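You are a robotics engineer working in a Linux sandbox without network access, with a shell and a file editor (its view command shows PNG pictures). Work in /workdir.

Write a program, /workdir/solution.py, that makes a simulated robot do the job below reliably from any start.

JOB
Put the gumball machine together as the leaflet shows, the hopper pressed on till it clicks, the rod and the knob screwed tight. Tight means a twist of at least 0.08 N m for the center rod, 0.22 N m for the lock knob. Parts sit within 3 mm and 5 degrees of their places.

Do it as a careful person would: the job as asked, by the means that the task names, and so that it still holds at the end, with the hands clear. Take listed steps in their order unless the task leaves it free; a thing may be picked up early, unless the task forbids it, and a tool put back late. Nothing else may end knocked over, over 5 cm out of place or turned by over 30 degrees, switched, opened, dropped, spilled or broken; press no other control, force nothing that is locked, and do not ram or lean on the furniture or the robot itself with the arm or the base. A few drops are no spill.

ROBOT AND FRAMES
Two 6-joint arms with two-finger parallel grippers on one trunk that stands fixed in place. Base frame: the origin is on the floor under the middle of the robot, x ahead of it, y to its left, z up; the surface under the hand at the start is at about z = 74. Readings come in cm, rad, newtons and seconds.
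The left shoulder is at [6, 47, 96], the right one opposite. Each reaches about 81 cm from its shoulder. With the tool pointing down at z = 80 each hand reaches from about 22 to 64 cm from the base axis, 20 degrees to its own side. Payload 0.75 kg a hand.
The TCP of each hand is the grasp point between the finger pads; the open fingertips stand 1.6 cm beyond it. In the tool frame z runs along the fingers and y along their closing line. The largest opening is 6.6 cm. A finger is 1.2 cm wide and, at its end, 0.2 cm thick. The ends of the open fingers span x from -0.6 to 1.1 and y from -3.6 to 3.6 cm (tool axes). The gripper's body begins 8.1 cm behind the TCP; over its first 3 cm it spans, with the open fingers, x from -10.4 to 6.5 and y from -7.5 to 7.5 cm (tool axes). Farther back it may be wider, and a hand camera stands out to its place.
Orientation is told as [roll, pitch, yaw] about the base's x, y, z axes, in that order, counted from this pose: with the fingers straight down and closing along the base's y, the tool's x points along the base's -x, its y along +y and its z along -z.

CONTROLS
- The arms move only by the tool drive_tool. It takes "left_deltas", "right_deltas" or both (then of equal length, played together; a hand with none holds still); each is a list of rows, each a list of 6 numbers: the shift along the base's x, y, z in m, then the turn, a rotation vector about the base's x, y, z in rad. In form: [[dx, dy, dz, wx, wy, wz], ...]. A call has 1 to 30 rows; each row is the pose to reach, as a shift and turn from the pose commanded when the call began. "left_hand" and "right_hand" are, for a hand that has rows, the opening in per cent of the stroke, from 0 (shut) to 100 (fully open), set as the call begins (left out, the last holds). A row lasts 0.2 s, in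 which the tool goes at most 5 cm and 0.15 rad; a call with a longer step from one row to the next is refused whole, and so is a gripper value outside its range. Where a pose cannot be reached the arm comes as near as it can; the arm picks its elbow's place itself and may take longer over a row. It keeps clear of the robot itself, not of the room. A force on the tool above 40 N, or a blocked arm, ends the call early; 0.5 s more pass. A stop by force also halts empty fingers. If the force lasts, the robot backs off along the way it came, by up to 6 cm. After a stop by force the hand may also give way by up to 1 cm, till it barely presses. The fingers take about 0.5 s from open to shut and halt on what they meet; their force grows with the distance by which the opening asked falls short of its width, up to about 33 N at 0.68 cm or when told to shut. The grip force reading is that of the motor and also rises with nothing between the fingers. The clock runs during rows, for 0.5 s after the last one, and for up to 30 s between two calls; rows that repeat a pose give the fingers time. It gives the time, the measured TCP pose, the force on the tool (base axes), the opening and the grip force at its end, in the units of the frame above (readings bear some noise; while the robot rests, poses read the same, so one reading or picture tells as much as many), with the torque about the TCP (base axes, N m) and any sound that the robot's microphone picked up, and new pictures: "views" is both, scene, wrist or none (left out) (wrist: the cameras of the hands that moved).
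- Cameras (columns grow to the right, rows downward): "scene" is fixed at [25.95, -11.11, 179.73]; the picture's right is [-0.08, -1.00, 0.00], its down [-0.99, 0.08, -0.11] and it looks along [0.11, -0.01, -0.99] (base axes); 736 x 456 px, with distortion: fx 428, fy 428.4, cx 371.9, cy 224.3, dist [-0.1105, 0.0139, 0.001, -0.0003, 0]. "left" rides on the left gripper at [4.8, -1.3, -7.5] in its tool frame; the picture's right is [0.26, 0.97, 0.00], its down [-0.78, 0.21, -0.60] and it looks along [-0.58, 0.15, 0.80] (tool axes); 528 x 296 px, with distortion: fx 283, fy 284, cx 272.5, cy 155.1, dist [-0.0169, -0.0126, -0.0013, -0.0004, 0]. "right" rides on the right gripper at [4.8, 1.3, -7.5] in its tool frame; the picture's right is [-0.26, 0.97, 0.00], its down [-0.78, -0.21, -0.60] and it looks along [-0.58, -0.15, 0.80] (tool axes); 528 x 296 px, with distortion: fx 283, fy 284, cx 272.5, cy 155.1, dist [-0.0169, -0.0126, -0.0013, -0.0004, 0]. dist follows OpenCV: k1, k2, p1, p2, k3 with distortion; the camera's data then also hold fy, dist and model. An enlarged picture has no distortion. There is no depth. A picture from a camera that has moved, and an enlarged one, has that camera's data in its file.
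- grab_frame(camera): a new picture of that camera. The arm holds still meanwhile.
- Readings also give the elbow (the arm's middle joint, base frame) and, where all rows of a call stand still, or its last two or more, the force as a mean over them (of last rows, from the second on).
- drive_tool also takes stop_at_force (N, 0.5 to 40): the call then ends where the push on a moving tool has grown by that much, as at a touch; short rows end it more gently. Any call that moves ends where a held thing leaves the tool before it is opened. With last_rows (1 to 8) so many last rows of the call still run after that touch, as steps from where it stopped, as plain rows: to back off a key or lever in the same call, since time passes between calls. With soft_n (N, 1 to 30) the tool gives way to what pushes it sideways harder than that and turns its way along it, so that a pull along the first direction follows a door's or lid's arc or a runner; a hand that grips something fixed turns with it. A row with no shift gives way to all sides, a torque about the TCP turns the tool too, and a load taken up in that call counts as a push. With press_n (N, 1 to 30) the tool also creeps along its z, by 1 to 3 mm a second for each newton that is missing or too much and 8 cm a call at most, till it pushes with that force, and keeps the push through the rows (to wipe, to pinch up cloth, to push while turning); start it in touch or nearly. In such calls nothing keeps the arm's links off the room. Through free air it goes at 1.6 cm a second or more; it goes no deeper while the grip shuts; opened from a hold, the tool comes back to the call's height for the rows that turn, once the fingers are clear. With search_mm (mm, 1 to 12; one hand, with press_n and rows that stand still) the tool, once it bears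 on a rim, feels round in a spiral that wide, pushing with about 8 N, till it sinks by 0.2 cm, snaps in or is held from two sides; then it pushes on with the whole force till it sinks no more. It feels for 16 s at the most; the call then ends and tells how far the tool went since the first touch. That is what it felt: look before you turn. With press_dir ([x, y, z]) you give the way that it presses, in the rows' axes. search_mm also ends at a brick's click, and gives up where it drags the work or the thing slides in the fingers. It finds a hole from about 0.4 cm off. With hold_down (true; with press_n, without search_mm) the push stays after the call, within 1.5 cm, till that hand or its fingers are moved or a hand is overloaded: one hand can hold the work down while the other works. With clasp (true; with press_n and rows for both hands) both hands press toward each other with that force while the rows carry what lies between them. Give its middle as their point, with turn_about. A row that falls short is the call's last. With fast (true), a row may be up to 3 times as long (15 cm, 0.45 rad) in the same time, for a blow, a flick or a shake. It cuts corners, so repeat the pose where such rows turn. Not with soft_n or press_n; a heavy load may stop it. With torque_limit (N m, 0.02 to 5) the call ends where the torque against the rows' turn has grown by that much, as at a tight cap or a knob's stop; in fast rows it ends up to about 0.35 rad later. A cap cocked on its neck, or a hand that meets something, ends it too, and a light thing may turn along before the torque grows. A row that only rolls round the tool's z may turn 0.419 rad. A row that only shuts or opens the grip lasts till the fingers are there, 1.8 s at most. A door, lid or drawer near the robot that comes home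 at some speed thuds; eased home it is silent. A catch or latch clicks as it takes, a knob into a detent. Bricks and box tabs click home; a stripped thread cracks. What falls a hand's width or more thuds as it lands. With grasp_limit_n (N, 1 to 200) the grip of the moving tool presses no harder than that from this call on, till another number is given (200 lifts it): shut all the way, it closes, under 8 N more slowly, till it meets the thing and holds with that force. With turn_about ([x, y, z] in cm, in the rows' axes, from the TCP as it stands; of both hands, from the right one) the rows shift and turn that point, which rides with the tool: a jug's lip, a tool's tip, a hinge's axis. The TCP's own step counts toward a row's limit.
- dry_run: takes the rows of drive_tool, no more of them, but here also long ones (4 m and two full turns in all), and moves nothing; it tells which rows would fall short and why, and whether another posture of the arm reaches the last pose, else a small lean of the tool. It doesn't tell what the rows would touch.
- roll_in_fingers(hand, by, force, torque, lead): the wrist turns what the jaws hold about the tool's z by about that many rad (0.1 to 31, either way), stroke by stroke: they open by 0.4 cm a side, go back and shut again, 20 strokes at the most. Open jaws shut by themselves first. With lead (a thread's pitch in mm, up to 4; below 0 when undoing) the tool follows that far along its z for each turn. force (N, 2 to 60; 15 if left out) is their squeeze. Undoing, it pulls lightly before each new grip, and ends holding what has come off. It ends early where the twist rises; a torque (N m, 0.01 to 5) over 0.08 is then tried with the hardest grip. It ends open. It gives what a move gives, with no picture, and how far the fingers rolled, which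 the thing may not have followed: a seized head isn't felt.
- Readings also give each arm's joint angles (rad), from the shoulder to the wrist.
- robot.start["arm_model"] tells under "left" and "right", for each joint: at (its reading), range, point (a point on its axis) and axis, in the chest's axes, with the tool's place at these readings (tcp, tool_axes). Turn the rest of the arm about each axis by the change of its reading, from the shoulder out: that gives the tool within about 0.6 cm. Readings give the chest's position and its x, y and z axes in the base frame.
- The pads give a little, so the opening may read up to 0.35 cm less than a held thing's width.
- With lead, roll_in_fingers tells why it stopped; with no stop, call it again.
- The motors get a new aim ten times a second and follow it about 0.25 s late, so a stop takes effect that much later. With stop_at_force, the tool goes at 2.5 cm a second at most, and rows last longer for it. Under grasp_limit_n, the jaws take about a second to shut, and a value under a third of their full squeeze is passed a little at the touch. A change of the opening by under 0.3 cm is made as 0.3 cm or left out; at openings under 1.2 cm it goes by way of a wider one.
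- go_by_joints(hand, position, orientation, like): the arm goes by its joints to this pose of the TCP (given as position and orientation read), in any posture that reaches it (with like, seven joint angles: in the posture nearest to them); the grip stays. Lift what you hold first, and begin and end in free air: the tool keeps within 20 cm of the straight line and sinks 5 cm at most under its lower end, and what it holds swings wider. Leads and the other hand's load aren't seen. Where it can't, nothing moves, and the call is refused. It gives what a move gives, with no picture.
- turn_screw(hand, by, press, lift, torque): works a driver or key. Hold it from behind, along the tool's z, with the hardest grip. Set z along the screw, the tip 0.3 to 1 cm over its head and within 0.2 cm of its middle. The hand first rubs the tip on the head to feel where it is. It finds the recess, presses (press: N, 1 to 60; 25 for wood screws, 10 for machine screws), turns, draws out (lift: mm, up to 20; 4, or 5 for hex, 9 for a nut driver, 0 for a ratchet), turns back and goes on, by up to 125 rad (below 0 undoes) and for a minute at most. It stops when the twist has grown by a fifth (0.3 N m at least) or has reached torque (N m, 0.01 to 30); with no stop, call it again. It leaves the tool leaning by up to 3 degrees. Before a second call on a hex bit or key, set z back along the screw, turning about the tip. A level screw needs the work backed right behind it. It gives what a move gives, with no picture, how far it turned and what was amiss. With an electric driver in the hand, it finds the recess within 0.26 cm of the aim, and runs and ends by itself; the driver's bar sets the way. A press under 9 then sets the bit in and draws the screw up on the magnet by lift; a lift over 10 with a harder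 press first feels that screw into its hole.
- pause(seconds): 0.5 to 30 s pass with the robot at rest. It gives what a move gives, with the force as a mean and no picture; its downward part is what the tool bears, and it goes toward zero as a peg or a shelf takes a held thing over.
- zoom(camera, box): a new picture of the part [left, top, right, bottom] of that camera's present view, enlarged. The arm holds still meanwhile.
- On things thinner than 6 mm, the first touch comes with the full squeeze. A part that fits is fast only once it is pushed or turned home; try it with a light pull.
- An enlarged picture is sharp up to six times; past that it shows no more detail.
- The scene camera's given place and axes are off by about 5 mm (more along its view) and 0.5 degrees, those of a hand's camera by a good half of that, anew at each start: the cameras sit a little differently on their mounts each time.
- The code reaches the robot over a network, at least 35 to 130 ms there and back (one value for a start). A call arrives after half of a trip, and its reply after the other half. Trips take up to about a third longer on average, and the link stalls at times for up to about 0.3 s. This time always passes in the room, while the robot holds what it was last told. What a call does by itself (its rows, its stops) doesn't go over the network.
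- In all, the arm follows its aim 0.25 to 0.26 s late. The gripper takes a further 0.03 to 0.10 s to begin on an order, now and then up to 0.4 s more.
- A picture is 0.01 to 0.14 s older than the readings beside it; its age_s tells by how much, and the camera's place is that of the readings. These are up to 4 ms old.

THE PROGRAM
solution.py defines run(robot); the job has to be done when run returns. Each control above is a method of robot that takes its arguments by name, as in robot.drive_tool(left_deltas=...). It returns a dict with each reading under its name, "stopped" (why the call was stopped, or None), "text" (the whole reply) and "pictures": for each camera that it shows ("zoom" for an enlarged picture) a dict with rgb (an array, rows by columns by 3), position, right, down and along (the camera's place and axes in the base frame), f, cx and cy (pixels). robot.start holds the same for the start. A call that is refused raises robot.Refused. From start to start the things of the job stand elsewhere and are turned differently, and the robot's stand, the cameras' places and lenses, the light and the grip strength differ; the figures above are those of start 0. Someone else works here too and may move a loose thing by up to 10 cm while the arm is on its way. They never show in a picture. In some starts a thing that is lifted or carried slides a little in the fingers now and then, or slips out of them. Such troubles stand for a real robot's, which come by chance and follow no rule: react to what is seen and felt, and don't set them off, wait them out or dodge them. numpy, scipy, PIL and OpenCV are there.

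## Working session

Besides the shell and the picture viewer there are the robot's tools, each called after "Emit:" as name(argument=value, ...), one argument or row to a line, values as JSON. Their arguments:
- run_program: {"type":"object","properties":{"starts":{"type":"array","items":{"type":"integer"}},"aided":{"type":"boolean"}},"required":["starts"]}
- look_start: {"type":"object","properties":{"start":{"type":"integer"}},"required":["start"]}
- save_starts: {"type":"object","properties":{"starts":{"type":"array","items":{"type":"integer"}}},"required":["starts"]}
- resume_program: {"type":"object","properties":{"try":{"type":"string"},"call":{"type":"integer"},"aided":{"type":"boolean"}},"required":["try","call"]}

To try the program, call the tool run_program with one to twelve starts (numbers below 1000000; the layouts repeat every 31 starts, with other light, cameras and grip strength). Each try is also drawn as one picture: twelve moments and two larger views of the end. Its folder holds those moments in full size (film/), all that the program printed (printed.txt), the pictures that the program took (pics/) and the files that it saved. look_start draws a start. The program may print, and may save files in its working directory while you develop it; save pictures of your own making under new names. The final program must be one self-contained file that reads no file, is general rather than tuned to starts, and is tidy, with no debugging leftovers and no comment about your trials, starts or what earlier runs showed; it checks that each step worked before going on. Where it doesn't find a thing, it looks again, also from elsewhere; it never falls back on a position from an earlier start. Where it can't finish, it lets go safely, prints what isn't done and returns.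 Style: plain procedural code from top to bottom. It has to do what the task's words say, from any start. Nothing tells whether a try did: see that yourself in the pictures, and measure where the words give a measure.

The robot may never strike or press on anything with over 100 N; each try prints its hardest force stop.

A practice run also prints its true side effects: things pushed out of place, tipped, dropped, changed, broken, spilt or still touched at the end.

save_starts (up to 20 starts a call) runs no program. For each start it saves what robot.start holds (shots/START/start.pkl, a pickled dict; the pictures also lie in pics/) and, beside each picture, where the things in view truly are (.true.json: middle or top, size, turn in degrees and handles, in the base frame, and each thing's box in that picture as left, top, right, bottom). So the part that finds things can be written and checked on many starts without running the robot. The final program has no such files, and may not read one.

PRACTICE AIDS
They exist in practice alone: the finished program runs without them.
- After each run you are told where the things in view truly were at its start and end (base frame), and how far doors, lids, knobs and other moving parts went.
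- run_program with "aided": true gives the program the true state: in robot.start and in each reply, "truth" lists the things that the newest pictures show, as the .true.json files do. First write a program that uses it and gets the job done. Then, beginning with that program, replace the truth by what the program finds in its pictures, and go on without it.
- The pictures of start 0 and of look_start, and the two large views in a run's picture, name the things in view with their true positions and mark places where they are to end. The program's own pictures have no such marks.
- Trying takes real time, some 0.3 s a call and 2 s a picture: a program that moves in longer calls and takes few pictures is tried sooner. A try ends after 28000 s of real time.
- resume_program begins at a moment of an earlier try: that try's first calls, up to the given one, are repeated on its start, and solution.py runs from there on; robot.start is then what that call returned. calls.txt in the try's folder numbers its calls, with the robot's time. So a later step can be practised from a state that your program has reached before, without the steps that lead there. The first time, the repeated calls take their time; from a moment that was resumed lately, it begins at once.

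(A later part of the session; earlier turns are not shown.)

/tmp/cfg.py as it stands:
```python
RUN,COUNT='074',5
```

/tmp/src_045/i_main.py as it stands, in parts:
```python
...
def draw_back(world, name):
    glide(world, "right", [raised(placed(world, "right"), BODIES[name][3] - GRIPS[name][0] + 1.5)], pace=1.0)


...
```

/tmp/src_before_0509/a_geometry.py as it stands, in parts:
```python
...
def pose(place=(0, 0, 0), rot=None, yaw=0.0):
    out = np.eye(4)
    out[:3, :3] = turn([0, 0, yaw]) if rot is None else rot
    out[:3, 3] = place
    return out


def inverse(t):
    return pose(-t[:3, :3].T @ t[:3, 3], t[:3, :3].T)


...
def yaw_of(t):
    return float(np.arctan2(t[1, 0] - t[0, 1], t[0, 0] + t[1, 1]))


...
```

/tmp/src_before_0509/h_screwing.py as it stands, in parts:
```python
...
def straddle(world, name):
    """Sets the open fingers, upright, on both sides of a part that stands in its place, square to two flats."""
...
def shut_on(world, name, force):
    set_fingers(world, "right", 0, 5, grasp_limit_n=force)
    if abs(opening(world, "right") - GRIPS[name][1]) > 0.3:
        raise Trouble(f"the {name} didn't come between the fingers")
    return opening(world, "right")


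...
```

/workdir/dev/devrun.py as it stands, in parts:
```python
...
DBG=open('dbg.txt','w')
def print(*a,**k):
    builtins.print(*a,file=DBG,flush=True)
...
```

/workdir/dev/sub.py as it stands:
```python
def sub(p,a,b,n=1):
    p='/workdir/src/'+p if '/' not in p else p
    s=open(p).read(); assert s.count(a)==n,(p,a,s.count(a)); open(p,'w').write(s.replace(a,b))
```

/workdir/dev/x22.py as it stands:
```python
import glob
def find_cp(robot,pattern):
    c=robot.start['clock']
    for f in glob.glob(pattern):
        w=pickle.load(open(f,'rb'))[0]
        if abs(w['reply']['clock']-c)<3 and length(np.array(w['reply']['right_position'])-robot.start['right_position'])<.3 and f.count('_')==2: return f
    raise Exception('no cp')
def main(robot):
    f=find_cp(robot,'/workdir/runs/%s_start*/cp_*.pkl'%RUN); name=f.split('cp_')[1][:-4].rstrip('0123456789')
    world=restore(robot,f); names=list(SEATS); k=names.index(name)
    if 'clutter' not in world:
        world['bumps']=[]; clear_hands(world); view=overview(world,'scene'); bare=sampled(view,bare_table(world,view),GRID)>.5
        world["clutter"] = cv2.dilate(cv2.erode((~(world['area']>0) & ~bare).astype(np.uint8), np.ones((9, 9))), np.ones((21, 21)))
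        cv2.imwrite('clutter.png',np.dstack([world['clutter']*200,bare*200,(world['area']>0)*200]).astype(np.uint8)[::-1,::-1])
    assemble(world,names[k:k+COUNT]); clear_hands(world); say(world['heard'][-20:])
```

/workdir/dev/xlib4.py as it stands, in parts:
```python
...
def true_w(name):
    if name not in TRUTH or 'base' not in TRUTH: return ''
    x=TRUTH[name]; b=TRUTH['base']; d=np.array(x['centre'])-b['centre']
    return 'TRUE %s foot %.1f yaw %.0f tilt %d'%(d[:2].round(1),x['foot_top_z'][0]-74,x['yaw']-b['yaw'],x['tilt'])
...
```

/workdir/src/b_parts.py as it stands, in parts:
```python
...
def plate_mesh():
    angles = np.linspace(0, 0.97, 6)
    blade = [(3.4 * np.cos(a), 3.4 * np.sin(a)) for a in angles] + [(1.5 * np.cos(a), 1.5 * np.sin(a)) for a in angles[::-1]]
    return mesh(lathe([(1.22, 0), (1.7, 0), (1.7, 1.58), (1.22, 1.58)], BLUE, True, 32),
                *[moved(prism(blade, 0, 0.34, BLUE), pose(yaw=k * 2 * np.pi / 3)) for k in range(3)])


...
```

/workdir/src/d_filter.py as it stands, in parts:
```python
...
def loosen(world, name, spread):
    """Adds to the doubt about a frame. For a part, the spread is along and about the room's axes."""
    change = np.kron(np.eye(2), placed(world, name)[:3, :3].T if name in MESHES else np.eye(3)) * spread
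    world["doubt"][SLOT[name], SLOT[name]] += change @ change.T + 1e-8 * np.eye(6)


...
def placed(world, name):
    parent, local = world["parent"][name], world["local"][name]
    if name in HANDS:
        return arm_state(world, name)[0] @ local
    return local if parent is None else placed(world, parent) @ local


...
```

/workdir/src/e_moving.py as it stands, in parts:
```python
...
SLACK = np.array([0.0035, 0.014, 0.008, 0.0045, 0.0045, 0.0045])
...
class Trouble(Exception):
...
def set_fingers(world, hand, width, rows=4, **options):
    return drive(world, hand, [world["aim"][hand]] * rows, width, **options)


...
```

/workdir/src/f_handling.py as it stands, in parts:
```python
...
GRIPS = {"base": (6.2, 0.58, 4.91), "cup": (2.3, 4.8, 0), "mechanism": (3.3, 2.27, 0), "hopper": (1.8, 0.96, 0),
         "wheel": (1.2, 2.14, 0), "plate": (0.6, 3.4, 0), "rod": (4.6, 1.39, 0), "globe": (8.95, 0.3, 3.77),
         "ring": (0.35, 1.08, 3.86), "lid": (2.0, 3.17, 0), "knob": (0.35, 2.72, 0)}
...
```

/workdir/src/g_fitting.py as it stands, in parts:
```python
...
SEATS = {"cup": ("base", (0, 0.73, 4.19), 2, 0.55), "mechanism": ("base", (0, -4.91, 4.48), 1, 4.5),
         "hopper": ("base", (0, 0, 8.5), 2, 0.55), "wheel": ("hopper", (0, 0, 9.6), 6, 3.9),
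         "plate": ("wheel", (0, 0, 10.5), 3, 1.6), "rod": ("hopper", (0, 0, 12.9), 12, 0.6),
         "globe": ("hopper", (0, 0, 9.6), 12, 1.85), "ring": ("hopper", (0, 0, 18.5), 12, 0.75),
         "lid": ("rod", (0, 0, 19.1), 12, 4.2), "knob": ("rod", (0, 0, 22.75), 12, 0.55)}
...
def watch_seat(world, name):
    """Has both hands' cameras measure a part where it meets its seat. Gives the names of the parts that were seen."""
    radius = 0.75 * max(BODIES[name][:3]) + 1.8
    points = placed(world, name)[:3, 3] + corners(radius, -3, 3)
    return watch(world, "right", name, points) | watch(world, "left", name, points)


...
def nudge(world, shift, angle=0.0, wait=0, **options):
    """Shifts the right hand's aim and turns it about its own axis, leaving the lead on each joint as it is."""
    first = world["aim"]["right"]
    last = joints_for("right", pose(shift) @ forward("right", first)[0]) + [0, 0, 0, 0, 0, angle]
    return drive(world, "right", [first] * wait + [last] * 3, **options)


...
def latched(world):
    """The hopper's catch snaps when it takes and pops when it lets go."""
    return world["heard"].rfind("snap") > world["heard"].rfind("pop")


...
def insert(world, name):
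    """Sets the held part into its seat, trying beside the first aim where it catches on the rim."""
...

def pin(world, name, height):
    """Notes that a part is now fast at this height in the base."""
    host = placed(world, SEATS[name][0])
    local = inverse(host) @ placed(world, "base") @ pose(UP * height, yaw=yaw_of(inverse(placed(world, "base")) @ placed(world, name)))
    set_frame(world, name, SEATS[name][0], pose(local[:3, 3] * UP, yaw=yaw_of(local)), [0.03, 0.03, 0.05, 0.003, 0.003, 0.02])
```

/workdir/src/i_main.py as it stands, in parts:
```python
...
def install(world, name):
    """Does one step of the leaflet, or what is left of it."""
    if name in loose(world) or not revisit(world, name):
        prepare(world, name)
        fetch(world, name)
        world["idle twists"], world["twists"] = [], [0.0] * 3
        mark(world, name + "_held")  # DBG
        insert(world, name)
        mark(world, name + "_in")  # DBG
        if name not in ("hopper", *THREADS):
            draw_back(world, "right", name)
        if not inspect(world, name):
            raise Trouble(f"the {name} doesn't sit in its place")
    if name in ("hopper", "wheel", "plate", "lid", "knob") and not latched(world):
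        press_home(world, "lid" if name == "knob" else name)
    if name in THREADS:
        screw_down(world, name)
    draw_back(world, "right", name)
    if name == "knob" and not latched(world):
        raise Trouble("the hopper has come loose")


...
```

```bash
cd /workdir; for d in runs/083_start*; do echo "== $d"; grep -E "trying again|Stopped|put together|pop|thud|stuck|Traceback" $d/dbg.txt | cut -c1-130; done; cat runs/083_start207/printed.txt | tail -5; grep -n "twist\|^    0 " runs/083_start207/dbg.txt | cut -c1-60 | tail -40
```

```text
== runs/083_start104
hopper: the hopper isn't where it was; trying again
The gumball machine is put together.
== runs/083_start119
globe: the globe slipped out of the fingers; trying again
The gumball machine is put together.
== runs/083_start139
wheel: the wheel slipped out of the fingers; trying again
   #462 drive_tool: heard: thud | stopped in row 6 (right hand): the held thing left the tool; the commanded pose is now the measu
plate: the plate slipped out of the fingers; trying again
The gumball machine is put together.
== runs/083_start144
The gumball machine is put together.
== runs/083_start201
wheel: the wheel slipped out of the fingers; trying again
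lid: the lid slipped out of the fingers; trying again
knob: the knob slipped out of the fingers; trying again
The gumball machine is put together.
== runs/083_start202
mechanism: the mechanism slipped out of the fingers; trying again
mechanism: the mechanism slipped out of the fingers; trying again
The gumball machine is put together.
== runs/083_start203
The gumball machine is put together.
== runs/083_start204
hopper: the hopper slipped out of the fingers; trying again
wheel: the wheel isn't where it was; trying again
globe: the globe slipped out of the fingers; trying again
The gumball machine is put together.
== runs/083_start205
The gumball machine is put together.
== runs/083_start206
The gumball machine is put together.
== runs/083_start207
cup: the ring isn't where it was; trying again
mechanism: the mechanism slipped out of the fingers; trying again
The gumball machine is put together.
== runs/083_start34
mechanism: the mechanism isn't where it was; trying again
wheel: the wheel didn't come between the fingers; trying again
The gumball machine is put together.
950:    0 0.01 [-0.7, -0.71, -0.1] 1.32 ([40.2, -13.4, 91.8]
951:    0 0.13 [1.06, 0.38, 1.0] 1.32 ([40.2, -13.4, 91.8], 
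953:    0 0.145 [0.34, -0.24, 3.5] 1.3 ([40.2, -13.4, 91.8],
954:    0 0.375 [0.54, 0.16, 4.58] 1.32 ([40.2, -13.4, 91.8]
1770:    0 -0.01 [0.61, 0.79, -0.06] 2.74 ([40.2, -13.4, 97.
1771:    0 -0.01 [1.43, 1.89, 4.63] 2.74 ([40.2, -13.4, 97.3
1772:    0 -0.01 [-0.48, -0.78, -3.38] 2.74 ([40.2, -13.4, 9
1773:    0 -0.04 [-0.64, -0.32, -0.19] 2.74 ([40.2, -13.4, 9
1774:    0 0.01 [0.77, -0.12, 2.63] 2.71 ([40.2, -13.4, 97.3
1775:    0 -0.02 [0.36, -0.22, 3.77] 2.71 ([40.2, -13.4, 97.
1776:    0 -0.01 [0.39, 0.57, 3.57] 2.71 ([40.2, -13.4, 97.3
1777:    0 -0.04 [-1.29, -1.92, -0.19] 2.71 ([40.2, -13.4, 9
1778:    0 -0.02 [1.48, 0.18, 3.69] 2.71 ([40.2, -13.4, 97.2
1779:    0 0.0 [-0.25, 0.12, 0.03] 2.71 ([40.2, -13.4, 97.2]
1780:    0 0.02 [-1.42, -1.72, -0.07] 2.69 ([40.2, -13.4, 97
1781:    0 -0.02 [-1.77, -1.45, 0.12] 2.69 ([40.2, -13.4, 97
1782:    0 -0.02 [-0.01, -0.26, 2.52] 2.69 ([40.2, -13.4, 97
1783:    0 0.035 [1.09, 1.63, 0.99] 2.69 ([40.2, -13.4, 97.2
1784:    0 0.07 [1.39, 0.44, 0.27] 2.69 ([40.2, -13.4, 97.2]
1786:    0 0.055 [0.48, 0.64, 0.16] 2.66 ([40.2, -13.4, 97.2
1787:    0 0.02 [1.49, 1.31, 7.57] 2.66 ([40.2, -13.4, 97.2]
1788:    0 0.045 [-2.24, -1.99, -0.16] 2.66 ([40.2, -13.4, 9
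1789:    0 0.08 [1.34, 0.65, 5.18] 2.66 ([40.2, -13.4, 97.2]
1790:    0 0.08 [0.3, 0.08, 4.65] 2.66 ([40.2, -13.4, 97.2],
1791:    0 0.105 [1.52, 0.64, 7.09] 2.66 ([40.2, -13.4, 97.2
1793:    0 0.095 [-2.31, -2.94, -0.02] 2.66 ([40.2, -13.4, 9
1794:    0 0.12 [0.1, 0.2, 4.8] 2.64 ([40.2, -13.4, 97.2], -
1795:    0 0.13 [-1.8, -2.5, 0.3] 2.64 ([40.2, -13.4, 97.2],
1796:    0 0.16 [0.45, 0.15, 7.41] 2.64 ([40.2, -13.4, 97.2]
1797:    0 0.195 [0.08, -0.68, 7.3] 2.64 ([40.2, -13.4, 97.2
1798:    0 0.2 [0.43, -0.24, 9.31] 2.64 ([40.2, -13.4, 97.2]
1800:    0 0.155 [-1.59, -1.68, -0.05] 2.64 ([40.2, -13.4, 9
1801:    0 0.17 [1.29, 0.54, 4.64] 2.64 ([40.2, -13.4, 97.2]
1802:    0 0.19 [1.46, 0.82, 5.07] 2.66 ([40.2, -13.4, 97.2]
1803:    0 0.21 [0.02, -0.73, 2.86] 2.66 ([40.2, -13.4, 97.2
1804:    0 0.23 [0.27, -0.16, 5.57] 2.66 ([40.2, -13.4, 97.2
1805:    0 0.275 [1.25, 0.14, 8.33] 2.66 ([40.2, -13.4, 97.2
1807:    0 0.19 [0.43, 0.57, 2.22] 2.66 ([40.2, -13.4, 97.2]
1808:    0 0.295 [2.05, 1.65, 7.63] 2.66 ([40.2, -13.4, 97.2
1809:    0 0.27 [1.21, 0.79, 2.47] 2.66 ([40.2, -13.4, 97.2]
```

```bash
cd /workdir; dev/py - <<'E'
import pickle,glob,re
L=pickle.load(open('runs/083_start207/log.pkl','rb'))
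print(L.keys())
log=L['log']
n,kw,r=log[-1]; print(r.keys())
for i in range(len(log)-1,0,-1):
    if 'truth' in log[i][2]: print(log[i][2]['truth']); break
E
grep -l crack runs/0[5-8]*/dbg.txt; cat dev/devrun.py | sed -n 1,54p; for d in runs/083_start*; do awk '/CHECKPOINT rod_run/{p="rod"} /CHECKPOINT knob_run/{p="knob"} /^    0 /{a[p]=a[p]" "$2} END{n=split(a["rod"],r," "); m=split(a["knob"],k," "); printf "rod:"; for(i=n-3;i<=n;i++) printf " %s",r[i]; printf "  knob:"; for(i=m-6;i<=m;i++) printf " %s",k[i]; print ""}' $d/dbg.txt; done
```

```text
dict_keys(['log', 'obs'])
dict_keys(['stopped', 'text', 'clock', 'left_position', 'left_orientation', 'left_ft_force', 'left_mean force', 'left_moment', 'left_gripper_width', 'left_gripper_force', 'left_joint angles', 'left_elbow', 'right_position', 'right_orientation', 'right_ft_force', 'right_mean force', 'right_moment', 'right_gripper_width', 'right_gripper_force', 'right_joint angles', 'right_elbow', "right joints allow a turn about the tool's z of", 'chest position', 'chest axes', 'truth'])
[{'name': 'machine base', 'centre': [40.2, -13.4, 78.5], 'size': [12.8, 12.8, 9.0], 'yaw': 111.0, 'tilt': 0, 'foot_top_z': [74.0, 83.0]}, {'name': 'coin cup', 'centre': [39.5, -13.7, 80.1], 'size': [5.0, 4.8, 3.8], 'yaw': -69.0, 'tilt': 0, 'foot_top_z': [78.2, 82.0]}, {'name': 'coin mechanism', 'centre': [45.0, -11.6, 80.7], 'size': [5.6, 3.7, 4.5], 'yaw': 111.0, 'tilt': 1, 'foot_top_z': [78.4, 82.9]}, {'name': 'candy wheel', 'centre': [40.3, -13.4, 84.9], 'size': [6.8, 6.8, 2.5], 'yaw': -130.0, 'tilt': 0, 'foot_top_z': [83.6, 86.1]}, {'name': 'brush plate', 'centre': [40.3, -13.6, 85.3], 'size': [6.8, 6.3, 1.6], 'yaw': -12.0, 'tilt': 0, 'foot_top_z': [84.5, 86.1]}, {'name': 'globe', 'centre': [40.3, -13.4, 88.4], 'size': [11.9, 11.9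, 9.6], 'yaw': -105.0, 'tilt': 0, 'foot_top_z': [83.6, 93.2]}, {'name': 'sealing ring', 'centre': [40.2, -13.4, 93.1], 'size': [8.8, 8.8, 1.2], 'yaw': 52.0, 'tilt': 0, 'foot_top_z': [92.5, 93.7]}, {'name': 'machine lid', 'centre': [40.2, -13.5, 94.6], 'size': [9.7, 9.7, 3.1], 'yaw': -151.0, 'tilt': 0, 'foot_top_z': [93.1, 96.2]}, {'name': 'hopper', 'centre': [40.2, -13.4, 85.0], 'size': [10.4, 10.4, 5.0], 'yaw': -69.0, 'tilt': 0, 'foot_top_z': [82.5, 87.5]}, {'name': 'center rod', 'centre': [40.2, -13.4, 91.8], 'size': [1.6, 1.6, 11.0], 'yaw': 111.0, 'tilt': 0, 'foot_top_z': [86.4, 97.3]}, {'name': 'lock knob', 'centre': [40.2, -13.4, 97.2], 'size': [2.8, 2.8, 2.1], 'yaw': -174.0, 'tilt': 0, 'foot_top_z': [96.2, 98.3]}, {'name': 'green lead', 'centre': [36.0, -56.5, 74.3], 'corners': [[31.7, -52.4, 74.2], [30.8, -60.2, 74.2], [44.5, -61.7, 74.6], [44.5, -51.3, 74.6]], 'top_z': 74.6}, {'name': 'green plug', 'centre': [46.7, -61.7, 74.6], 'size': [1.8, 1.2, 4.9], 'yaw': -90.0, 'tilt': 90, 'foot_top_z': [74.0, 75.2]}, {'name': 'green plug', 'centre': [46.7, -51.3, 74.6], 'size': [1.8, 1.2, 4.9], 'yaw': -90.0, 'tilt': 90, 'foot_top_z': [74.0, 75.2]}, {'name': 'blue plug', 'centre': [46.8, -68.3, 74.6], 'size': [1.8, 1.2, 4.9], 'yaw': -90.0, 'tilt': 90, 'foot_top_z': [74.0, 75.2]}, {'name': 'green tray', 'centre': [51.6, 54.5, 75.4], 'size': [27.5, 23.6, 2.8], 'yaw': -90.0, 'tilt': 0, 'foot_top_z': [74.0, 76.8]}]

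# ---- dev harness
import pickle,traceback,time
LOG=[]; OBS=[]; TRUTH={}
import builtins
DBG=open('dbg.txt','w')
def print(*a,**k):
    builtins.print(*a,file=DBG,flush=True)
def say(*a):
    print(*a); builtins.print(*a)
np.set_printoptions(precision=2,suppress=True,linewidth=200)
class Proxy:
    def __init__(s,r): s.r=r; s.start=r.start; s.Refused=r.Refused; s.note(r.start)
    def note(s,rep):
        t=rep.get('truth')
        if t:
            for x in (t if isinstance(t,list) else t['things']):
                n=x['name'].split()[-1]
                if n in MESHES and 'foot_top_z' in x: TRUTH[n]=x
    def __getattr__(s,n):
        def f(**kw):
            rep=getattr(s.r,n)(**kw); s.note(rep); LOG.append((n,kw,{k:v for k,v in rep.items() if k not in('pictures',)}))
            extra=[l for l in rep['text'].split('\n') if not l.startswith(('stops so far','left','right','chest','clock','truth','picture','zoom','1','2','3','4','5','6')) and l.strip() or 'out of reach' in l]
            if n not in('zoom','grab_frame') and (extra or rep['stopped']): print('   #%d %s: %s'%(len(LOG),n,' | '.join(extra)[:420]))
            return rep
        return f
_measure=measure
def measure(world,view,name):
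    before=placed(world,name); f=_measure(world,view,name)
    OBS.append(dict(call=len(LOG),name=name,view=dict({k:v for k,v in view.items() if k not in('image','looks','rgb')},jpg=view.setdefault('_j',None) if view.get('_j') is not None else view.update(_j=cv2.imencode('.jpg',view['rgb'],[1,95])[1]) or view['_j']),before=before,fit=f,
        frames={n:placed(world,n) for n in world['local']},parent=dict(world['parent']),width={h:opening(world,h) for h in HANDS},doubt=None if f is None else f['rates']@world['doubt']@f['rates'].T))
    if VERBOSE: print('   obs%d #%d %s %s'%(len(OBS)-1,len(LOG),view['camera'],name),'none' if f is None else 'n%d m%.2f s%.0f %s'%(f['count'],f['merit'],f['surprise'],(f['step']*[10,10,10,57,57,57]).round(1)))
    return f
VERBOSE=True
def from_truth(world):
    for n,x in TRUTH.items():
        set_frame(world,n,'table',pose([x['centre'][0],x['centre'][1],x['foot_top_z'][0]-74],yaw=np.radians(x['yaw']-90*(n=='rod'))),[.3,.3,0,0,0,.03])
    x=TRUTH['rod']; set_frame(world,'stand','table',pose([x['centre'][0],x['centre'][1],0]),[.3,.3,0,0,0,.03])
    world['back']=x['centre'][0]+11
def tell(world,*names):
    for n in names:
        x=TRUTH[n]; T=placed(world,n); c=apply(T,[0,0,BODIES[n][3]/2])
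        print('   TRUE',n,x['centre'],x['yaw'],'tilt',x['tilt'],x['foot_top_z'],'| est',c.round(2),round(np.degrees(yaw_of(T)),1),'tilt',round(np.degrees(tilt_of(T)),1))
real_run=run
def run(robot):
    t0=time.process_time()
    try: main(Proxy(robot))
    except Exception: say(traceback.format_exc()[-700:])
    finally: pickle.dump(dict(log=LOG,obs=OBS),open('log.pkl','wb')); print('cpu',round(time.process_time()-t0),'calls',len(LOG))
def checkpoint(world,tag):
    w={k:v for k,v in world.items() if k not in('robot',)}
    w['reply']={k:v for k,v in w['reply'].items() if k!='pictures'}; w['lens']={c:{k:v for k,v in l.items() if k!='rgb'} for c,l in w['lens'].items()}
    pickle.dump((w,TRUTH,CALL0[0]+len(LOG)),open('cp_%s.pkl'%tag,'wb')); print('CHECKPOINT',tag,CALL0[0]+len(LOG))
CALL0=[0]
rod: 0.08 0.12 0.15 0.255  knob: 0.185 0.18 0.24 0.245 0.255 0.26 0.295
rod: 0.03 0.125 0.12 0.27  knob: 0.245 0.23 0.22 0.28 0.27 0.245 0.355
rod: 0.105 0.14 0.16 0.34  knob: 0.235 0.25 0.19 0.215 0.24 0.265 0.31
rod: 0.0 0.125 0.135 0.315  knob: 0.23 0.225 0.225 0.25 0.235 0.275 0.325
rod: 0.035 0.135 0.23 0.3  knob: 0.2 0.22 0.21 0.275 0.225 0.265 0.285
rod: 0.05 0.095 0.13 0.32  knob: 0.215 0.215 0.24 0.255 0.265 0.255 0.315
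rod: 0.1 0.125 0.21 0.315  knob: 0.19 0.22 0.195 0.225 0.225 0.27 0.32
rod: 0.105 0.16 0.155 0.29  knob: 0.21 0.25 0.23 0.265 0.22 0.295 0.3
rod: 0.035 0.14 0.14 0.335  knob: 0.21 0.24 0.23 0.22 0.25 0.275 0.3
rod: 0.05 0.14 0.13 0.315  knob: 0.18 0.215 0.24 0.255 0.27 0.275 0.305
rod: 0.01 0.13 0.145 0.375  knob: 0.19 0.21 0.23 0.275 0.19 0.295 0.27
rod: 0.05 0.115 0.125 0.36  knob: 0.215 0.215 0.24 0.225 0.255 0.28 0.3
```

```bash
cd /workdir; for s in 139 201 34; do echo == $s; grep -E "wheel" runs/083_start$s/dbg.txt | grep -vE "obs[0-9]|CAND" | cut -c1-170 | head -24; done
```

```text
== 139
   tried wheel [ 79.5 -10.5  74. ] [0.2  0.22]
   tried wheel [66. -8. 74.] [0.23 0.22]
   tried wheel [67.5  6.5 74. ] [0.21 0.19]
   tried wheel [ 71.5 -58.   74. ] [0.13 0.15]
   tried wheel [ 40.5 -46.   74. ] [0.15 0.15]
   tried wheel [ 68.  -10.5  74. ] [0.22 0.22]
   tried wheel [ 26.  -54.5  74. ] [0.16 0.16]
   tried wheel [ 27. -49.  74.] [0.15 0.15]
   tried wheel [ 52.5 -46.   74. ] [0.1  0.11]
   tried wheel [53.5 24.  74. ] [0.3  0.31]
   tried wheel [48.  12.5 74. ] [0.67 0.38]
CHECKPOINT wheel 371
   fetch wheel 2.7 43
   width wheel 2.18
CHECKPOINT wheel_held 393
   over wheel [ 8.7  8.2 70.5  1.4 -0.5  0.5] TRUE [0.9 0.9] foot 16.4 yaw -59 tilt 2 w 2.18
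   lined wheel [-0.3  1.5 43.4  0.3 -0.4  0.7] TRUE [-0.1  0.1] foot 13.8 yaw -60 tilt 0 w 2.26
   other side wheel [-1.3  0.4 41.4 -0.2 -0.1  0.5] TRUE [-0.2  0. ] foot 13.6 yaw -60 tilt 0 w 2.26
   lined wheel [-0.5 -0.3 42.9 -0.2  0.3 -0. ] TRUE [-0.1 -0.1] foot 13.8 yaw -60 tilt 0 w 2.26
wheel: the wheel slipped out of the fingers; trying again
CHECKPOINT wheel2 423
   lost ['wheel']
   inspected wheel [ 0.6 -0.2  0.6 -0.2  0.1 -0.6] TRUE [ 0.  -0.1] foot 9.6 yaw -20 tilt 0 w 6.59
== 201
   tried wheel [48.5 13.5 74. ] [0.74 0.61]
CHECKPOINT wheel 336
   fetch wheel 2.7 43
   width wheel 2.19
CHECKPOINT wheel_held 361
   over wheel [ 5.   5.4 66.4  0.7 -0.6  1.7] TRUE [0.5 0.7] foot 16.0 yaw -58 tilt 1 w 2.18
   lined wheel [-1.3  1.  41.5 -0.3 -0.2  0.9] TRUE [-0.1  0.1] foot 13.7 yaw -59 tilt 0 w 2.26
   other side wheel [-1.5 -0.  40.2 -0.4  0.1  0.8] TRUE [-0.1  0. ] foot 13.5 yaw -59 tilt 0 w 2.26
   lined wheel [-0.2  0.5 44.2  0.1 -0.1 -0.5] TRUE [0. 0.] foot 13.9 yaw -60 tilt 0 w 2.26
wheel: the wheel slipped out of the fingers; trying again
CHECKPOINT wheel2 393
   lost ['wheel']
   tried wheel [ 65.5 -10.5  74. ] [0.22 0.22]
   inspected wheel [ 0.5 -0.   0.7 -0.3 -0.2 -0.2] TRUE [0.1 0. ] foot 9.6 yaw -21 tilt 0 w 6.59
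== 34
   tried wheel [63.5 -0.5 74. ] [0.65 0.77]
   relay wheel 10.8 right [34.75 11.75] 47
   width wheel 2.18
CHECKPOINT wheel 451
   fetch wheel 1.5 19
   width wheel 0.0
wheel: the wheel didn't come between the fingers; trying again
CHECKPOINT wheel2 477
   lost ['wheel']
   tried wheel [34.   9.5 74. ] [0.77 0.64]
   fetch wheel 1.1 10
   width wheel 2.16
CHECKPOINT wheel_held 502
   over wheel [-2.  -0.1 61.3  0.1  0.2 -1.7] TRUE [0.4 0.2] foot 15.6 yaw -1 tilt 0 w 2.16
   lined wheel [ 1.1  0.6 44.2  0.5 -0.6 -0.1] TRUE [0.6 0.2] foot 13.9 yaw 0 tilt 1 w 2.24
   other side wheel [ 0.8 -0.4 42.1  0.2 -0.3 -0.1] TRUE [0.6 0.1] foot 13.7 yaw 0 tilt 1 w 2.24
   lined wheel [ 0.2 -0.4 43.2 -0.2  0.3 -0. ] TRUE [0.5 0.1] foot 13.8 yaw 0 tilt 0 w 2.24
   SLID wheel right 0.12 0.21 [ -1.    2.1   1.3  -6.2  19.2 -11.8]
   lowered wheel [ -3.4  -1.9  25.4 -12.6  20.6  -2.4] TRUE [0.3 0.2] foot 10.5 yaw -27 tilt 22 w 2.16
   lined wheel [ 0.8  0.  45.2 -2.2 -1.1 -2.8] TRUE [0.2 0. ] foot 13.8 yaw -23 tilt 3 w 2.13
   other side wheel [ 0.5 -1.  43.1 -2.6 -1.  -3. ] TRUE [ 0.1 -0.1] foot 13.6 yaw -23 tilt 3 w 2.13
   lined wheel [ 0.7 -0.3 44.  -0.6 -0.   0.1] TRUE [ 0.2 -0.1] foot 13.9 yaw -20 tilt 1 w 2.13
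   lined wheel [-0.2 -0.2 41.8 -0.5  0.2  0.3] TRUE [ 0.1 -0.1] foot 13.7 yaw -20 tilt 1 w 2.13
   lowered wheel [ 1.2  0.6  0.5  0.3 -0.4  0.7] TRUE [0.1 0. ] foot 9.6 yaw -19 tilt 0 w 2.13
```

```bash
cd /workdir; cat > dev/endcheck.py <<'E'
import pickle,sys,glob,numpy as np
def wrap(a,p): return (a+p/2)%p-p/2
Z=dict(cup=80.1,mechanism=80.65,hopper=85.0,wheel=84.9,plate=85.3,rod=91.8,globe=88.4,ring=93.1,lid=94.6,knob=97.2)
PER=dict(cup=180,mechanism=360,hopper=180,wheel=60,plate=120)
for d in sorted(sum([glob.glob('/workdir/runs/%s_start*'%r) for r in sys.argv[1:]],[])):
    try: log=pickle.load(open(d+'/log.pkl','rb'))['log']
    except Exception: continue
    T={}
    for n,kw,r in log:
        for x in r.get('truth') or []:
            k=x['name'].split()[-1]
            if 'foot_top_z' in x: T[k]=x
    if 'base' not in T: continue
    b=T['base']; out=[]
    for k in Z:
        x=T[k]; a=np.radians(b['yaw']); dd=np.array(x['centre'][:2])-b['centre'][:2]; dd=np.array([[np.cos(a),np.sin(a)],[-np.sin(a),np.cos(a)]])@dd
        dd-={'cup':[0,.73],'mechanism':[0,-5.13]}.get(k,[0,0])
        out.append('%s %.0f/%.0f/%d%s'%(k[:2],10*np.hypot(*dd),10*(x['centre'][2]-Z[k]),x['tilt'],' y%.0f'%wrap(x['yaw']-b['yaw'],PER[k]) if k in PER else ''))
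    print(d.split('/')[-1],' | '.join(out))
E
dev/py dev/endcheck.py 083 074 068
```

```text
068_start104 cu 1/0/0 y0 | me 1/0/0 y0 | ho 0/0/0 y0 | wh 1/0/0 y-1 | pl 4/0/0 y-2 | ro 0/0/0 | gl 1/0/0 | ri 1/0/0 | li 1/0/0 | kn 0/0/0
068_start34 cu 2/0/0 y0 | me 2/-1/0 y0 | ho 0/0/0 y0 | wh 1/0/0 y1 | pl 4/0/0 y-3 | ro 0/0/0 | gl 1/0/0 | ri 1/0/0 | li 1/0/0 | kn 0/0/0
068_start36 cu 1/0/0 y0 | me 1/0/1 y0 | ho 0/0/0 y0 | wh 1/0/0 y0 | pl 3/0/0 y-2 | ro 0/0/0 | gl 1/0/0 | ri 1/0/0 | li 1/0/0 | kn 0/0/0
068_start37 cu 2/0/0 y0 | me 1/0/0 y0 | ho 0/1/0 y0 | wh 1/1/0 y5 | pl 4/1/0 y-1 | ro 0/4/0 | gl 283/-96/0 | ri 230/-185/0 | li 227/-191/0 | kn 203/-222/0
068_start38 cu 0/0/0 y0 | me 1/0/0 y0 | ho 0/0/0 y0 | wh 0/0/0 y0 | pl 3/0/0 y-3 | ro 0/0/0 | gl 1/0/0 | ri 1/0/0 | li 1/0/0 | kn 0/0/0
068_start39 cu 1/0/0 y0 | me 0/0/0 y0 | ho 0/0/0 y0 | wh 1/0/0 y1 | pl 2/0/0 y-2 | ro 0/0/0 | gl 1/0/0 | ri 3/0/0 | li 1/0/0 | kn 0/0/0
068_start40 cu 1/0/0 y1 | me 1/0/0 y0 | ho 0/0/0 y0 | wh 1/0/0 y4 | pl 4/0/0 y-3 | ro 0/0/0 | gl 1/0/0 | ri 1/0/0 | li 1/0/0 | kn 0/0/0
068_start42 cu 3/0/0 y0 | me 221/-48/90 y-85 | ho 418/-85/0 y-74 | wh 297/-97/0 y3 | pl 484/-105/0 y-54 | ro 178/-119/0 | gl 176/-96/0 | ri 325/-925/180 | li 175/-191/0 | kn 274/-222/0
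068_start44 cu 1/0/0 y-1 | me 1/0/0 y0 | ho 0/0/0 y-1 | wh 0/0/0 y7 | pl 2/0/0 y-5 | ro 0/0/0 | gl 0/0/0 | ri 1/0/0 | li 1/0/0 | kn 0/0/0
068_start47 cu 1/0/0 y0 | me 0/-1/0 y0 | ho 0/0/0 y0 | wh 0/0/0 y0 | pl 3/0/0 y-2 | ro 0/0/0 | gl 1/0/0 | ri 1/0/0 | li 1/0/0 | kn 0/0/0
068_start50 cu 1/0/0 y0 | me 1/0/1 y0 | ho 0/0/0 y1 | wh 0/0/0 y1 | pl 2/0/0 y-2 | ro 0/0/0 | gl 1/0/0 | ri 1/0/0 | li 1/0/0 | kn 0/0/0
068_start51 cu 0/0/0 y0 | me 2/-1/0 y0 | ho 0/0/0 y0 | wh 1/0/0 y-1 | pl 3/0/0 y-2 | ro 0/0/0 | gl 1/0/0 | ri 2/0/0 | li 1/0/0 | kn 0/0/0
074_start111 cu 1/0/0 y0 | me 0/0/1 y0 | ho 0/0/0 y0 | wh 0/0/0 y1 | pl 3/0/0 y-2 | ro 0/0/0 | gl 1/0/0 | ri 1/0/0 | li 0/0/0 | kn 0/0/0
074_start112 cu 1/0/0 y0 | me 1/0/0 y0 | ho 0/0/0 y0 | wh 1/0/0 y-1 | pl 1/0/0 y-1 | ro 0/0/0 | gl 2/0/0 | ri 1/0/0 | li 1/0/0 | kn 0/0/0
074_start113 cu 2/0/0 y0 | me 0/0/0 y0 | ho 0/0/0 y1 | wh 0/0/0 y0 | pl 3/0/0 y-2 | ro 0/0/0 | gl 1/0/0 | ri 1/0/0 | li 1/0/0 | kn 1/0/0
074_start114 cu 2/0/0 y0 | me 2/-1/0 y0 | ho 0/0/0 y0 | wh 1/0/0 y-1 | pl 3/0/0 y-3 | ro 0/0/0 | gl 1/0/0 | ri 1/0/0 | li 1/0/0 | kn 0/0/0
074_start115 cu 1/0/0 y0 | me 0/0/1 y0 | ho 0/0/0 y0 | wh 1/0/0 y8 | pl 2/0/0 y0 | ro 0/0/0 | gl 1/0/0 | ri 1/0/0 | li 1/0/0 | kn 0/0/0
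074_start116 cu 1/0/0 y1 | me 1/0/1 y0 | ho 0/0/0 y1 | wh 1/0/0 y0 | pl 1/0/0 y-1 | ro 0/0/0 | gl 0/0/0 | ri 0/0/0 | li 1/0/0 | kn 0/0/0
074_start117 cu 2/0/0 y0 | me 1/-1/0 y0 | ho 0/0/0 y0 | wh 0/0/0 y5 | pl 3/0/0 y-7 | ro 0/0/0 | gl 1/0/0 | ri 1/0/0 | li 1/0/0 | kn 190/-222/180
074_start118 cu 0/0/0 y1 | me 1/0/1 y0 | ho 0/0/0 y0 | wh 1/0/0 y1 | pl 4/0/0 y-2 | ro 0/0/0 | gl 1/0/0 | ri 1/0/0 | li 1/0/0 | kn 0/0/0
074_start119 cu 1/0/0 y0 | me 206/-45/0 y-3 | ho 174/-85/0 y-75 | wh 289/-97/0 y12 | pl 352/-105/0 y-39 | ro 284/-119/0 | gl 343/-96/0 | ri 189/-185/0 | li 219/-191/0 | kn 171/-222/0
074_start120 cu 1/0/0 y0 | me 1/0/0 y0 | ho 0/0/0 y0 | wh 1/0/0 y0 | pl 4/0/0 y-4 | ro 0/0/0 | gl 1/0/0 | ri 1/0/0 | li 1/0/0 | kn 0/0/0
074_start39 cu 1/0/0 y1 | me 1/0/1 y0 | ho 0/0/0 y0 | wh 0/0/0 y0 | pl 4/0/0 y-2 | ro 0/0/0 | gl 1/0/0 | ri 1/0/0 | li 1/0/0 | kn 0/0/0
074_start40 cu 2/0/0 y0 | me 1/0/0 y0 | ho 0/0/0 y0 | wh 1/0/0 y8 | pl 4/0/0 y-2 | ro 0/0/0 | gl 1/0/0 | ri 2/0/0 | li 1/0/0 | kn 0/0/0
083_start104 cu 0/0/0 y0 | me 1/0/0 y0 | ho 0/0/0 y0 | wh 0/0/0 y0 | pl 2/0/0 y-3 | ro 0/0/0 | gl 1/0/0 | ri 0/0/0 | li 0/0/0 | kn 0/0/0
083_start119 cu 0/0/0 y0 | me 1/0/0 y0 | ho 0/0/0 y0 | wh 0/0/0 y0 | pl 3/0/0 y-2 | ro 0/0/0 | gl 1/0/0 | ri 1/0/0 | li 1/0/0 | kn 0/0/0
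083_start139 cu 1/0/0 y0 | me 0/0/1 y0 | ho 0/0/0 y-1 | wh 1/0/0 y-20 | pl 4/0/0 y-3 | ro 0/0/0 | gl 1/0/0 | ri 1/0/0 | li 0/0/0 | kn 0/0/0
083_start144 cu 1/0/0 y0 | me 1/0/1 y0 | ho 0/0/0 y0 | wh 0/0/0 y-1 | pl 4/0/0 y-2 | ro 0/0/0 | gl 1/0/0 | ri 2/0/0 | li 1/0/0 | kn 0/0/0
083_start201 cu 1/0/0 y0 | me 0/0/1 y0 | ho 0/0/0 y0 | wh 1/0/0 y-22 | pl 3/0/0 y-3 | ro 0/0/0 | gl 1/0/0 | ri 1/0/0 | li 1/0/0 | kn 0/0/0
083_start202 cu 2/0/0 y0 | me 2/0/1 y0 | ho 0/0/0 y0 | wh 1/0/0 y0 | pl 3/0/0 y-2 | ro 0/0/0 | gl 2/0/0 | ri 2/0/0 | li 2/0/0 | kn 0/0/0
083_start203 cu 1/0/0 y0 | me 1/0/0 y0 | ho 0/0/0 y0 | wh 1/0/0 y2 | pl 3/0/0 y-2 | ro 0/0/0 | gl 1/0/0 | ri 3/0/0 | li 2/0/0 | kn 0/0/0
083_start204 cu 1/0/0 y0 | me 1/0/1 y0 | ho 0/0/0 y0 | wh 1/0/0 y2 | pl 4/0/0 y-2 | ro 0/0/0 | gl 0/0/0 | ri 1/0/0 | li 1/0/0 | kn 0/0/0
083_start205 cu 1/0/0 y0 | me 1/0/1 y0 | ho 0/0/0 y0 | wh 1/0/0 y0 | pl 2/0/0 y-2 | ro 0/0/0 | gl 1/0/0 | ri 1/0/0 | li 1/0/0 | kn 0/0/0
083_start206 cu 1/0/0 y0 | me 1/0/1 y0 | ho 0/0/0 y0 | wh 1/0/0 y0 | pl 3/0/0 y-2 | ro 0/0/0 | gl 0/0/0 | ri 0/0/0 | li 0/0/0 | kn 0/0/0
083_start207 cu 0/0/0 y0 | me 0/0/1 y0 | ho 0/0/0 y0 | wh 1/0/0 y-1 | pl 2/0/0 y-3 | ro 0/0/0 | gl 1/0/0 | ri 0/0/0 | li 1/0/0 | kn 0/0/0
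083_start34 cu 1/0/0 y0 | me 1/-1/0 y1 | ho 0/0/0 y0 | wh 0/0/0 y-18 | pl 3/0/0 y-2 | ro 0/0/0 | gl 0/0/0 | ri 1/0/0 | li 1/0/0 | kn 0/0/0
```

```bash
cd /workdir; grep -E "obs.* wheel" runs/083_start34/dbg.txt | cut -c1-100 | sed -n 8,48p; cat dev/sh.py
```

```text
   obs315 #348 right wheel n395 m0.67 s1 [-0.5 -0.3 -0.3  0.1  0.  -0. ]
   obs316 #352 right wheel n631 m0.54 s0 [-0.   0.   0.1  0.   0.1 -0. ]
   obs317 #360 right wheel n522 m0.58 s1 [-1.6 -1.3  0.   0.6 -0.7  1.2]
   obs318 #360 right wheel n521 m0.59 s0 [-1.6 -1.3  0.   0.6 -0.7  1.2]
   obs319 #360 right wheel n522 m0.58 s1 [-1.6 -1.3  0.   0.6 -0.7  1.2]
   obs320 #362 right wheel n535 m0.55 s0 [-0.7 -0.4  0.2 -0.   0.1  0.1]
   obs321 #362 right wheel n539 m0.55 s0 [-0.7 -0.4  0.2 -0.   0.1  0.1]
   obs322 #362 right wheel n535 m0.55 s0 [-0.7 -0.4  0.2 -0.   0.1  0.1]
   obs325 #371 scene wheel n108 m0.83 s1 [-0.6 -2.7  4.3  0.   0.  -2.1]
   obs420 #459 scene wheel n112 m0.83 s1 [ 1.8  3.3 -2.   0.   0.  -2.3]
   obs427 #464 right wheel n385 m0.74 s2 [ 2.3 -0.4  2.3  0.1 -0.   0.4]
   obs428 #465 right wheel n607 m0.74 s2 [-0.9 -1.1  1.8  0.1 -0.  -0. ]
   obs429 #467 right wheel n729 m0.73 s2 [-0.5 -1.2  1.8  0.  -0.  -0. ]
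   obs430 #471 right wheel n616 m0.59 s2 [-0.9 -0.9  1.3  0.  -0.  -0. ]
   obs438 #485 scene wheel n440 m0.77 s2 [-1.1 -3.8  6.2  0.   0.   0. ]
   obs439 #489 right wheel n388 m0.71 s1 [ 0.7 -1.7  2.3  0.  -0.1  0.3]
   obs440 #490 right wheel n603 m0.74 s3 [-0.4 -0.5  1.   0.1  0.   0. ]
   obs441 #492 right wheel n698 m0.75 s2 [-0.7 -0.9  0.5  0.1  0.   0.1]
   obs442 #496 right wheel n624 m0.71 s0 [0.1 0.  0.1 0.  0.  0. ]
   obs443 #502 right wheel n474 m0.69 s9 [-1.9 -4.5  0.4  0.  -0.1 -6.4]
   obs444 #502 right wheel n480 m0.68 s1 [-1.9 -4.5  0.4  0.  -0.1 -6.4]
   obs445 #502 right wheel n474 m0.69 s9 [-1.9 -4.5  0.4  0.  -0.1 -6.4]
   obs446 #507 right wheel n562 m0.62 s0 [-0.6 -0.2  0.8 -0.2  0.1 -0.3]
   obs447 #507 right wheel n560 m0.62 s0 [-0.6 -0.2  0.8 -0.2  0.1 -0.3]
   obs448 #507 right wheel n562 m0.62 s0 [-0.6 -0.2  0.8 -0.2  0.1 -0.3]
   obs457 #508 left wheel n88 m0.67 s4 [-0.4 -6.3  0.7  0.4  0.2  0.1]
   obs458 #511 right wheel n417 m0.64 s0 [ 0.1  0.1 -0.2 -0.1  0.  -0. ]
   obs459 #511 right wheel n419 m0.64 s0 [ 0.1  0.1 -0.2 -0.3  0.  -0.1]
   obs460 #511 right wheel n417 m0.64 s0 [ 0.1  0.1 -0.2 -0.1  0.  -0. ]
   obs469 #512 left wheel n180 m0.62 s6 [ 0.5 -5.8 -1.   0.4 -0.2 -0. ]
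   obs470 #516 right wheel n418 m0.64 s0 [-0.1 -0.   0.2 -0.1  0.  -0. ]
   obs471 #516 right wheel n426 m0.64 s0 [-0.1 -0.   0.2 -0.5  0.2 -0.1]
   obs472 #516 right wheel n418 m0.64 s0 [-0.1 -0.   0.2 -0.1  0.  -0. ]
   obs481 #517 left wheel n258 m0.48 s5 [ 3.2 -1.5 -0.6 -0.1  0.1 -0. ]
   obs482 #520 right wheel n418 m0.62 s0 [-0.1 -0.   0.2 -0.1  0.1 -0. ]
   obs483 #520 right wheel n415 m0.63 s0 [-0.1 -0.   0.2 -0.3  0.2 -0.1]
   obs484 #520 right wheel n418 m0.62 s0 [-0.1 -0.   0.2 -0.1  0.1 -0. ]
   obs493 #521 left wheel n257 m0.50 s2 [ 1.8 -0.8 -0.3 -0.1  0.2 -0. ]
   obs494 #533 right wheel n424 m0.12 s0 [ 0.1  0.  -0.1 -0.1  0.3  0. ]
   obs495 #533 right wheel n415 m0.21 s5 [ -1.    2.1   1.3  -6.2  19.2 -11.8]
   obs496 #533 right wheel n415 m0.21 s5 [ -1.    2.1   1.3  -6.2  19.2 -11.8]
from load import *
a=sys.argv; show(a[1],eval(a[2]),**eval('dict(%s)'%(a[3] if len(a)>3 else '')))
```

```bash
cd /workdir; grep -E "obs.* wheel" runs/083_start34/dbg.txt | cut -c1-100 | sed -n 49,75p; dev/py dev/sh.py 083_start34 "[428,429,440,441]" "gamma=1,cols=2"
```

```text
   obs505 #534 left wheel n157 m0.52 s6 [ -2.5  -1.4   7.9 -13.1  21.1  -2.9]
   obs506 #538 right wheel n408 m0.36 s11 [-2.3 -0.8  1.  -1.7 -0.8 -2.3]
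   obs507 #538 right wheel n416 m0.38 s1 [-2.4 -0.9  1.  -2.5 -0.8 -2.3]
   obs508 #538 right wheel n408 m0.36 s11 [-2.3 -0.8  1.  -1.7 -0.8 -2.3]
   obs517 #539 left wheel n245 m0.41 s14 [-1.3  2.3  1.4 -0.4 -0.1 -0.3]
   obs518 #543 right wheel n405 m0.36 s3 [-1.8 -0.9  1.  -0.1 -0.  -0.1]
   obs519 #543 right wheel n408 m0.37 s0 [-1.9 -0.9  1.  -0.6  0.2  0.1]
   obs520 #543 right wheel n405 m0.36 s3 [-1.8 -0.9  1.  -0.1 -0.  -0.1]
   obs529 #544 left wheel n219 m0.54 s4 [ 0.4  1.1  0.  -0.2  0.  -0.1]
   obs530 #546 right wheel n450 m0.36 s3 [-1.5 -0.9  1.  -0.2  0.1  0.2]
   obs531 #546 right wheel n465 m0.33 s3 [ -1.9   0.3   0.3   1.9   2.8 -13.9]
   obs532 #546 right wheel n450 m0.36 s3 [-1.5 -0.9  1.  -0.2  0.1  0.2]
   obs541 #547 left wheel n220 m0.54 s3 [ 0.   1.3  0.  -0.3  0.1 -0.1]
   obs542 #549 right wheel n454 m0.36 s2 [-1.5 -0.9  0.9 -0.1  0.1  0.1]
   obs543 #549 right wheel n479 m0.36 s0 [-1.6 -0.9  0.9 -0.2  0.3 -2.9]
   obs544 #549 right wheel n454 m0.36 s2 [-1.5 -0.9  0.9 -0.1  0.1  0.1]
   obs553 #550 left wheel n219 m0.57 s1 [ 0.1  0.7  0.2 -0.2  0.1  0. ]
   obs554 #566 right wheel n256 m0.14 s1 [-1.  -0.6  0.8  0.   0.1 -0. ]
   obs555 #566 right wheel n298 m0.09 s2 [ 1.8  1.   0.1 -2.6  6.7 -6.5]
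   obs556 #566 right wheel n256 m0.14 s1 [-1.  -0.6  0.8  0.   0.1 -0. ]
   obs565 #567 left wheel n52 m0.32 s0 [ 0.3  0.3  0.1  0.3 -0.5  0.2]
   obs566 #570 left wheel n229 m0.41 s8 [-1.5  0.8  0.8 -0.6  0.2 -0.8]
   obs567 #570 left wheel n231 m0.41 s2 [-0.6  2.4  1.7 -0.3 -0.4 -0.8]
   obs568 #571 right wheel n285 m0.34 s2 [-1.5 -0.9  1.4  0.3 -0.3  0. ]
   obs573 #572 left wheel n130 m0.42 s3 [-0.3  4.5  2.2 -0.3 -0.1 -0.4]
   obs612 #629 right wheel n178 m0.35 s3 [-3.8 -1.5  0.6 -0.   0.1 -0.1]
   obs621 #630 left wheel n61 m0.43 s1 [-0.   1.9  0.8 -0.1  0.1 -0. ]
```

View /tmp/a.png

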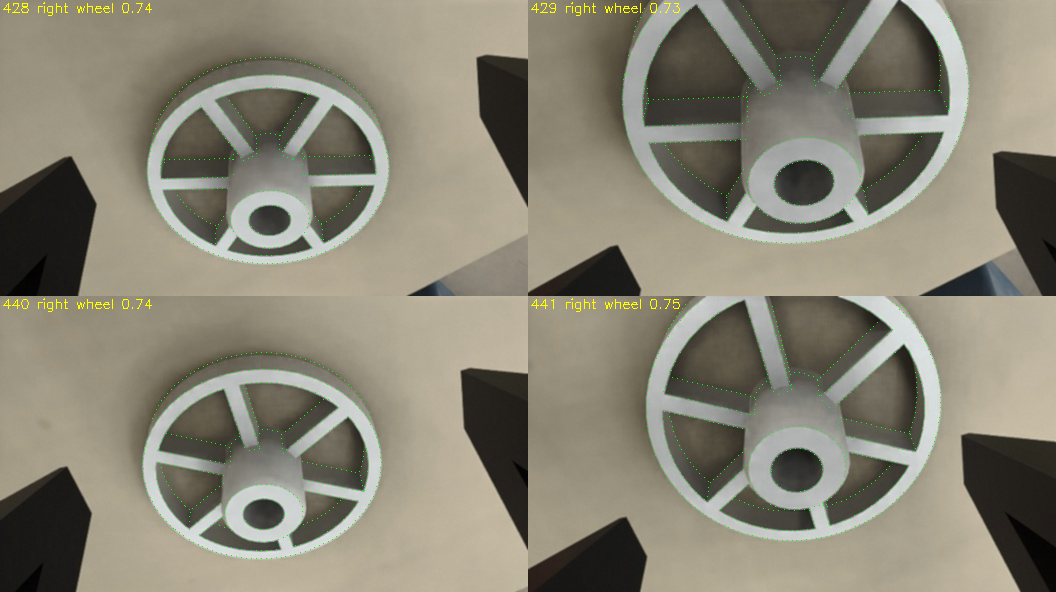

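```bash
cd /workdir; dev/py - <<'E'
import pickle,re
def wrap(a,p): return (a+p/2)%p-p/2
for d in ['074_start115','074_start40','068_start44','074_start117','068_start37','068_start40']:
    log=pickle.load(open('runs/'+d+'/log.pkl','rb'))['log']
    cps=[(int(m[2]),m[1]) for m in re.finditer(r'CHECKPOINT (\S+) (\d+)',open('runs/'+d+'/dbg.txt').read())]
    T={};last=None;out=[]
    for i,(n,kw,r) in enumerate(log):
        for x in r.get('truth') or []:
            if 'foot_top_z' in x: T[x['name'].split()[-1]]=x
        if 'wheel' in T and 'base' in T and abs(T['wheel']['centre'][0]-T['base']['centre'][0])<1 and abs(T['wheel']['centre'][1]-T['base']['centre'][1])<1:
            v=(wrap(T['wheel']['yaw']-T['base']['yaw'],60),wrap(T['plate']['yaw']-T['base']['yaw'],120) if abs(T['plate']['centre'][0]-T['base']['centre'][0])+abs(T['plate']['centre'][1]-T['base']['centre'][1])<2 else 99)
            if last is None or max(abs(v[0]-last[0]),abs(v[1]-last[1]))>1: out.append('%s+%d:%d/%d'%([c for c in cps if c[0]<=i][-1][1],i-[c for c in cps if c[0]<=i][-1][0],*v)); last=v
    print(d,' '.join(out))
E
```

```text
074_start115 wheel_held+1:2/99 wheel_held+20:6/99 wheel_held+25:8/99 plate_held+0:8/-1 plate_held+5:8/1
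074_start40 wheel_held+0:-1/99 wheel_held+39:1/99 wheel_held+40:3/99 wheel_held+43:7/99 plate_held+1:8/-13 plate_held+6:8/-3
068_start44 wheel_held+0:0/99 wheel_held+21:4/99 wheel_held+22:6/99 plate_held+1:7/-2 plate_held+38:7/-4
074_start117 wheel_held+1:-3/99 wheel_held+6:0/99 wheel_held+25:5/99 plate_held+0:5/-7
068_start37 wheel_held+0:-1/99 wheel_held+72:1/99 plate_held+0:1/-3 rod4+42:0/-5 rod5+37:6/-1
068_start40 wheel_held+0:0/99 wheel_held+15:4/99 wheel_held+20:0/99 wheel_held+24:3/99 plate_held+1:4/-2 rod_in+67:4/-4
```

```bash
cd /workdir; dev/py - <<'E'
import sys; sys.path.insert(0,'dev')
from sub import sub
sub('b_parts.py','np.linspace(0, 0.97, 6)','np.linspace(0.04, 1.01, 6)')
sub('g_fitting.py','''def pin(world, name, height):''','''def turn_home(world, name):
    """Turns the wheel or the plate on its post until it lies square to the base."""
    period = 2 * np.pi / SEATS[name][2]
    for _ in range(4):
        loosen(world, name, [0, 0, 0, 0, 0, period / 4])
        if name not in watch_seat(world, name):
            raise Trouble(f"the {name} doesn't show in its place")
        miss = wrap(yaw_of(inverse(placed(world, "base")) @ placed(world, name)), period)
        print("   turn", name, round(np.degrees(miss), 1), true_w(name))  # DBG
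        if abs(miss) < 0.05:
            return
        straddle(world, name)
        shut_on(world, name, 6)
        nudge(world, np.zeros(3), miss + np.sign(miss) * SLACK[5])
        set_fingers(world, "right", GRIPS[name][1] + 1.3)
        world["local"][name] = world["local"][name] @ pose(yaw=-miss)
        draw_back(world, "right", name)


def pin(world, name, height):''')
sub('i_main.py','''    if name in ("hopper", "wheel", "plate", "lid", "knob") and not latched(world):''','''    if name in ("wheel", "plate"):
        turn_home(world, name)
    if name in ("hopper", "wheel", "plate", "lid", "knob") and not latched(world):''')
E
echo "RUN,COUNT='083',2" > /tmp/cfg.py; dev/mk.sh dev/xlib4.py dev/x22.py /tmp/cfg.py; grep -h "CHECKPOINT wheel" runs/083_start{139,34}/dbg.txt
```

```text
CHECKPOINT wheel 371
CHECKPOINT wheel_held 393
CHECKPOINT wheel2 423
CHECKPOINT wheel 451
CHECKPOINT wheel2 477
CHECKPOINT wheel_held 502
CHECKPOINT wheel_in 568
```

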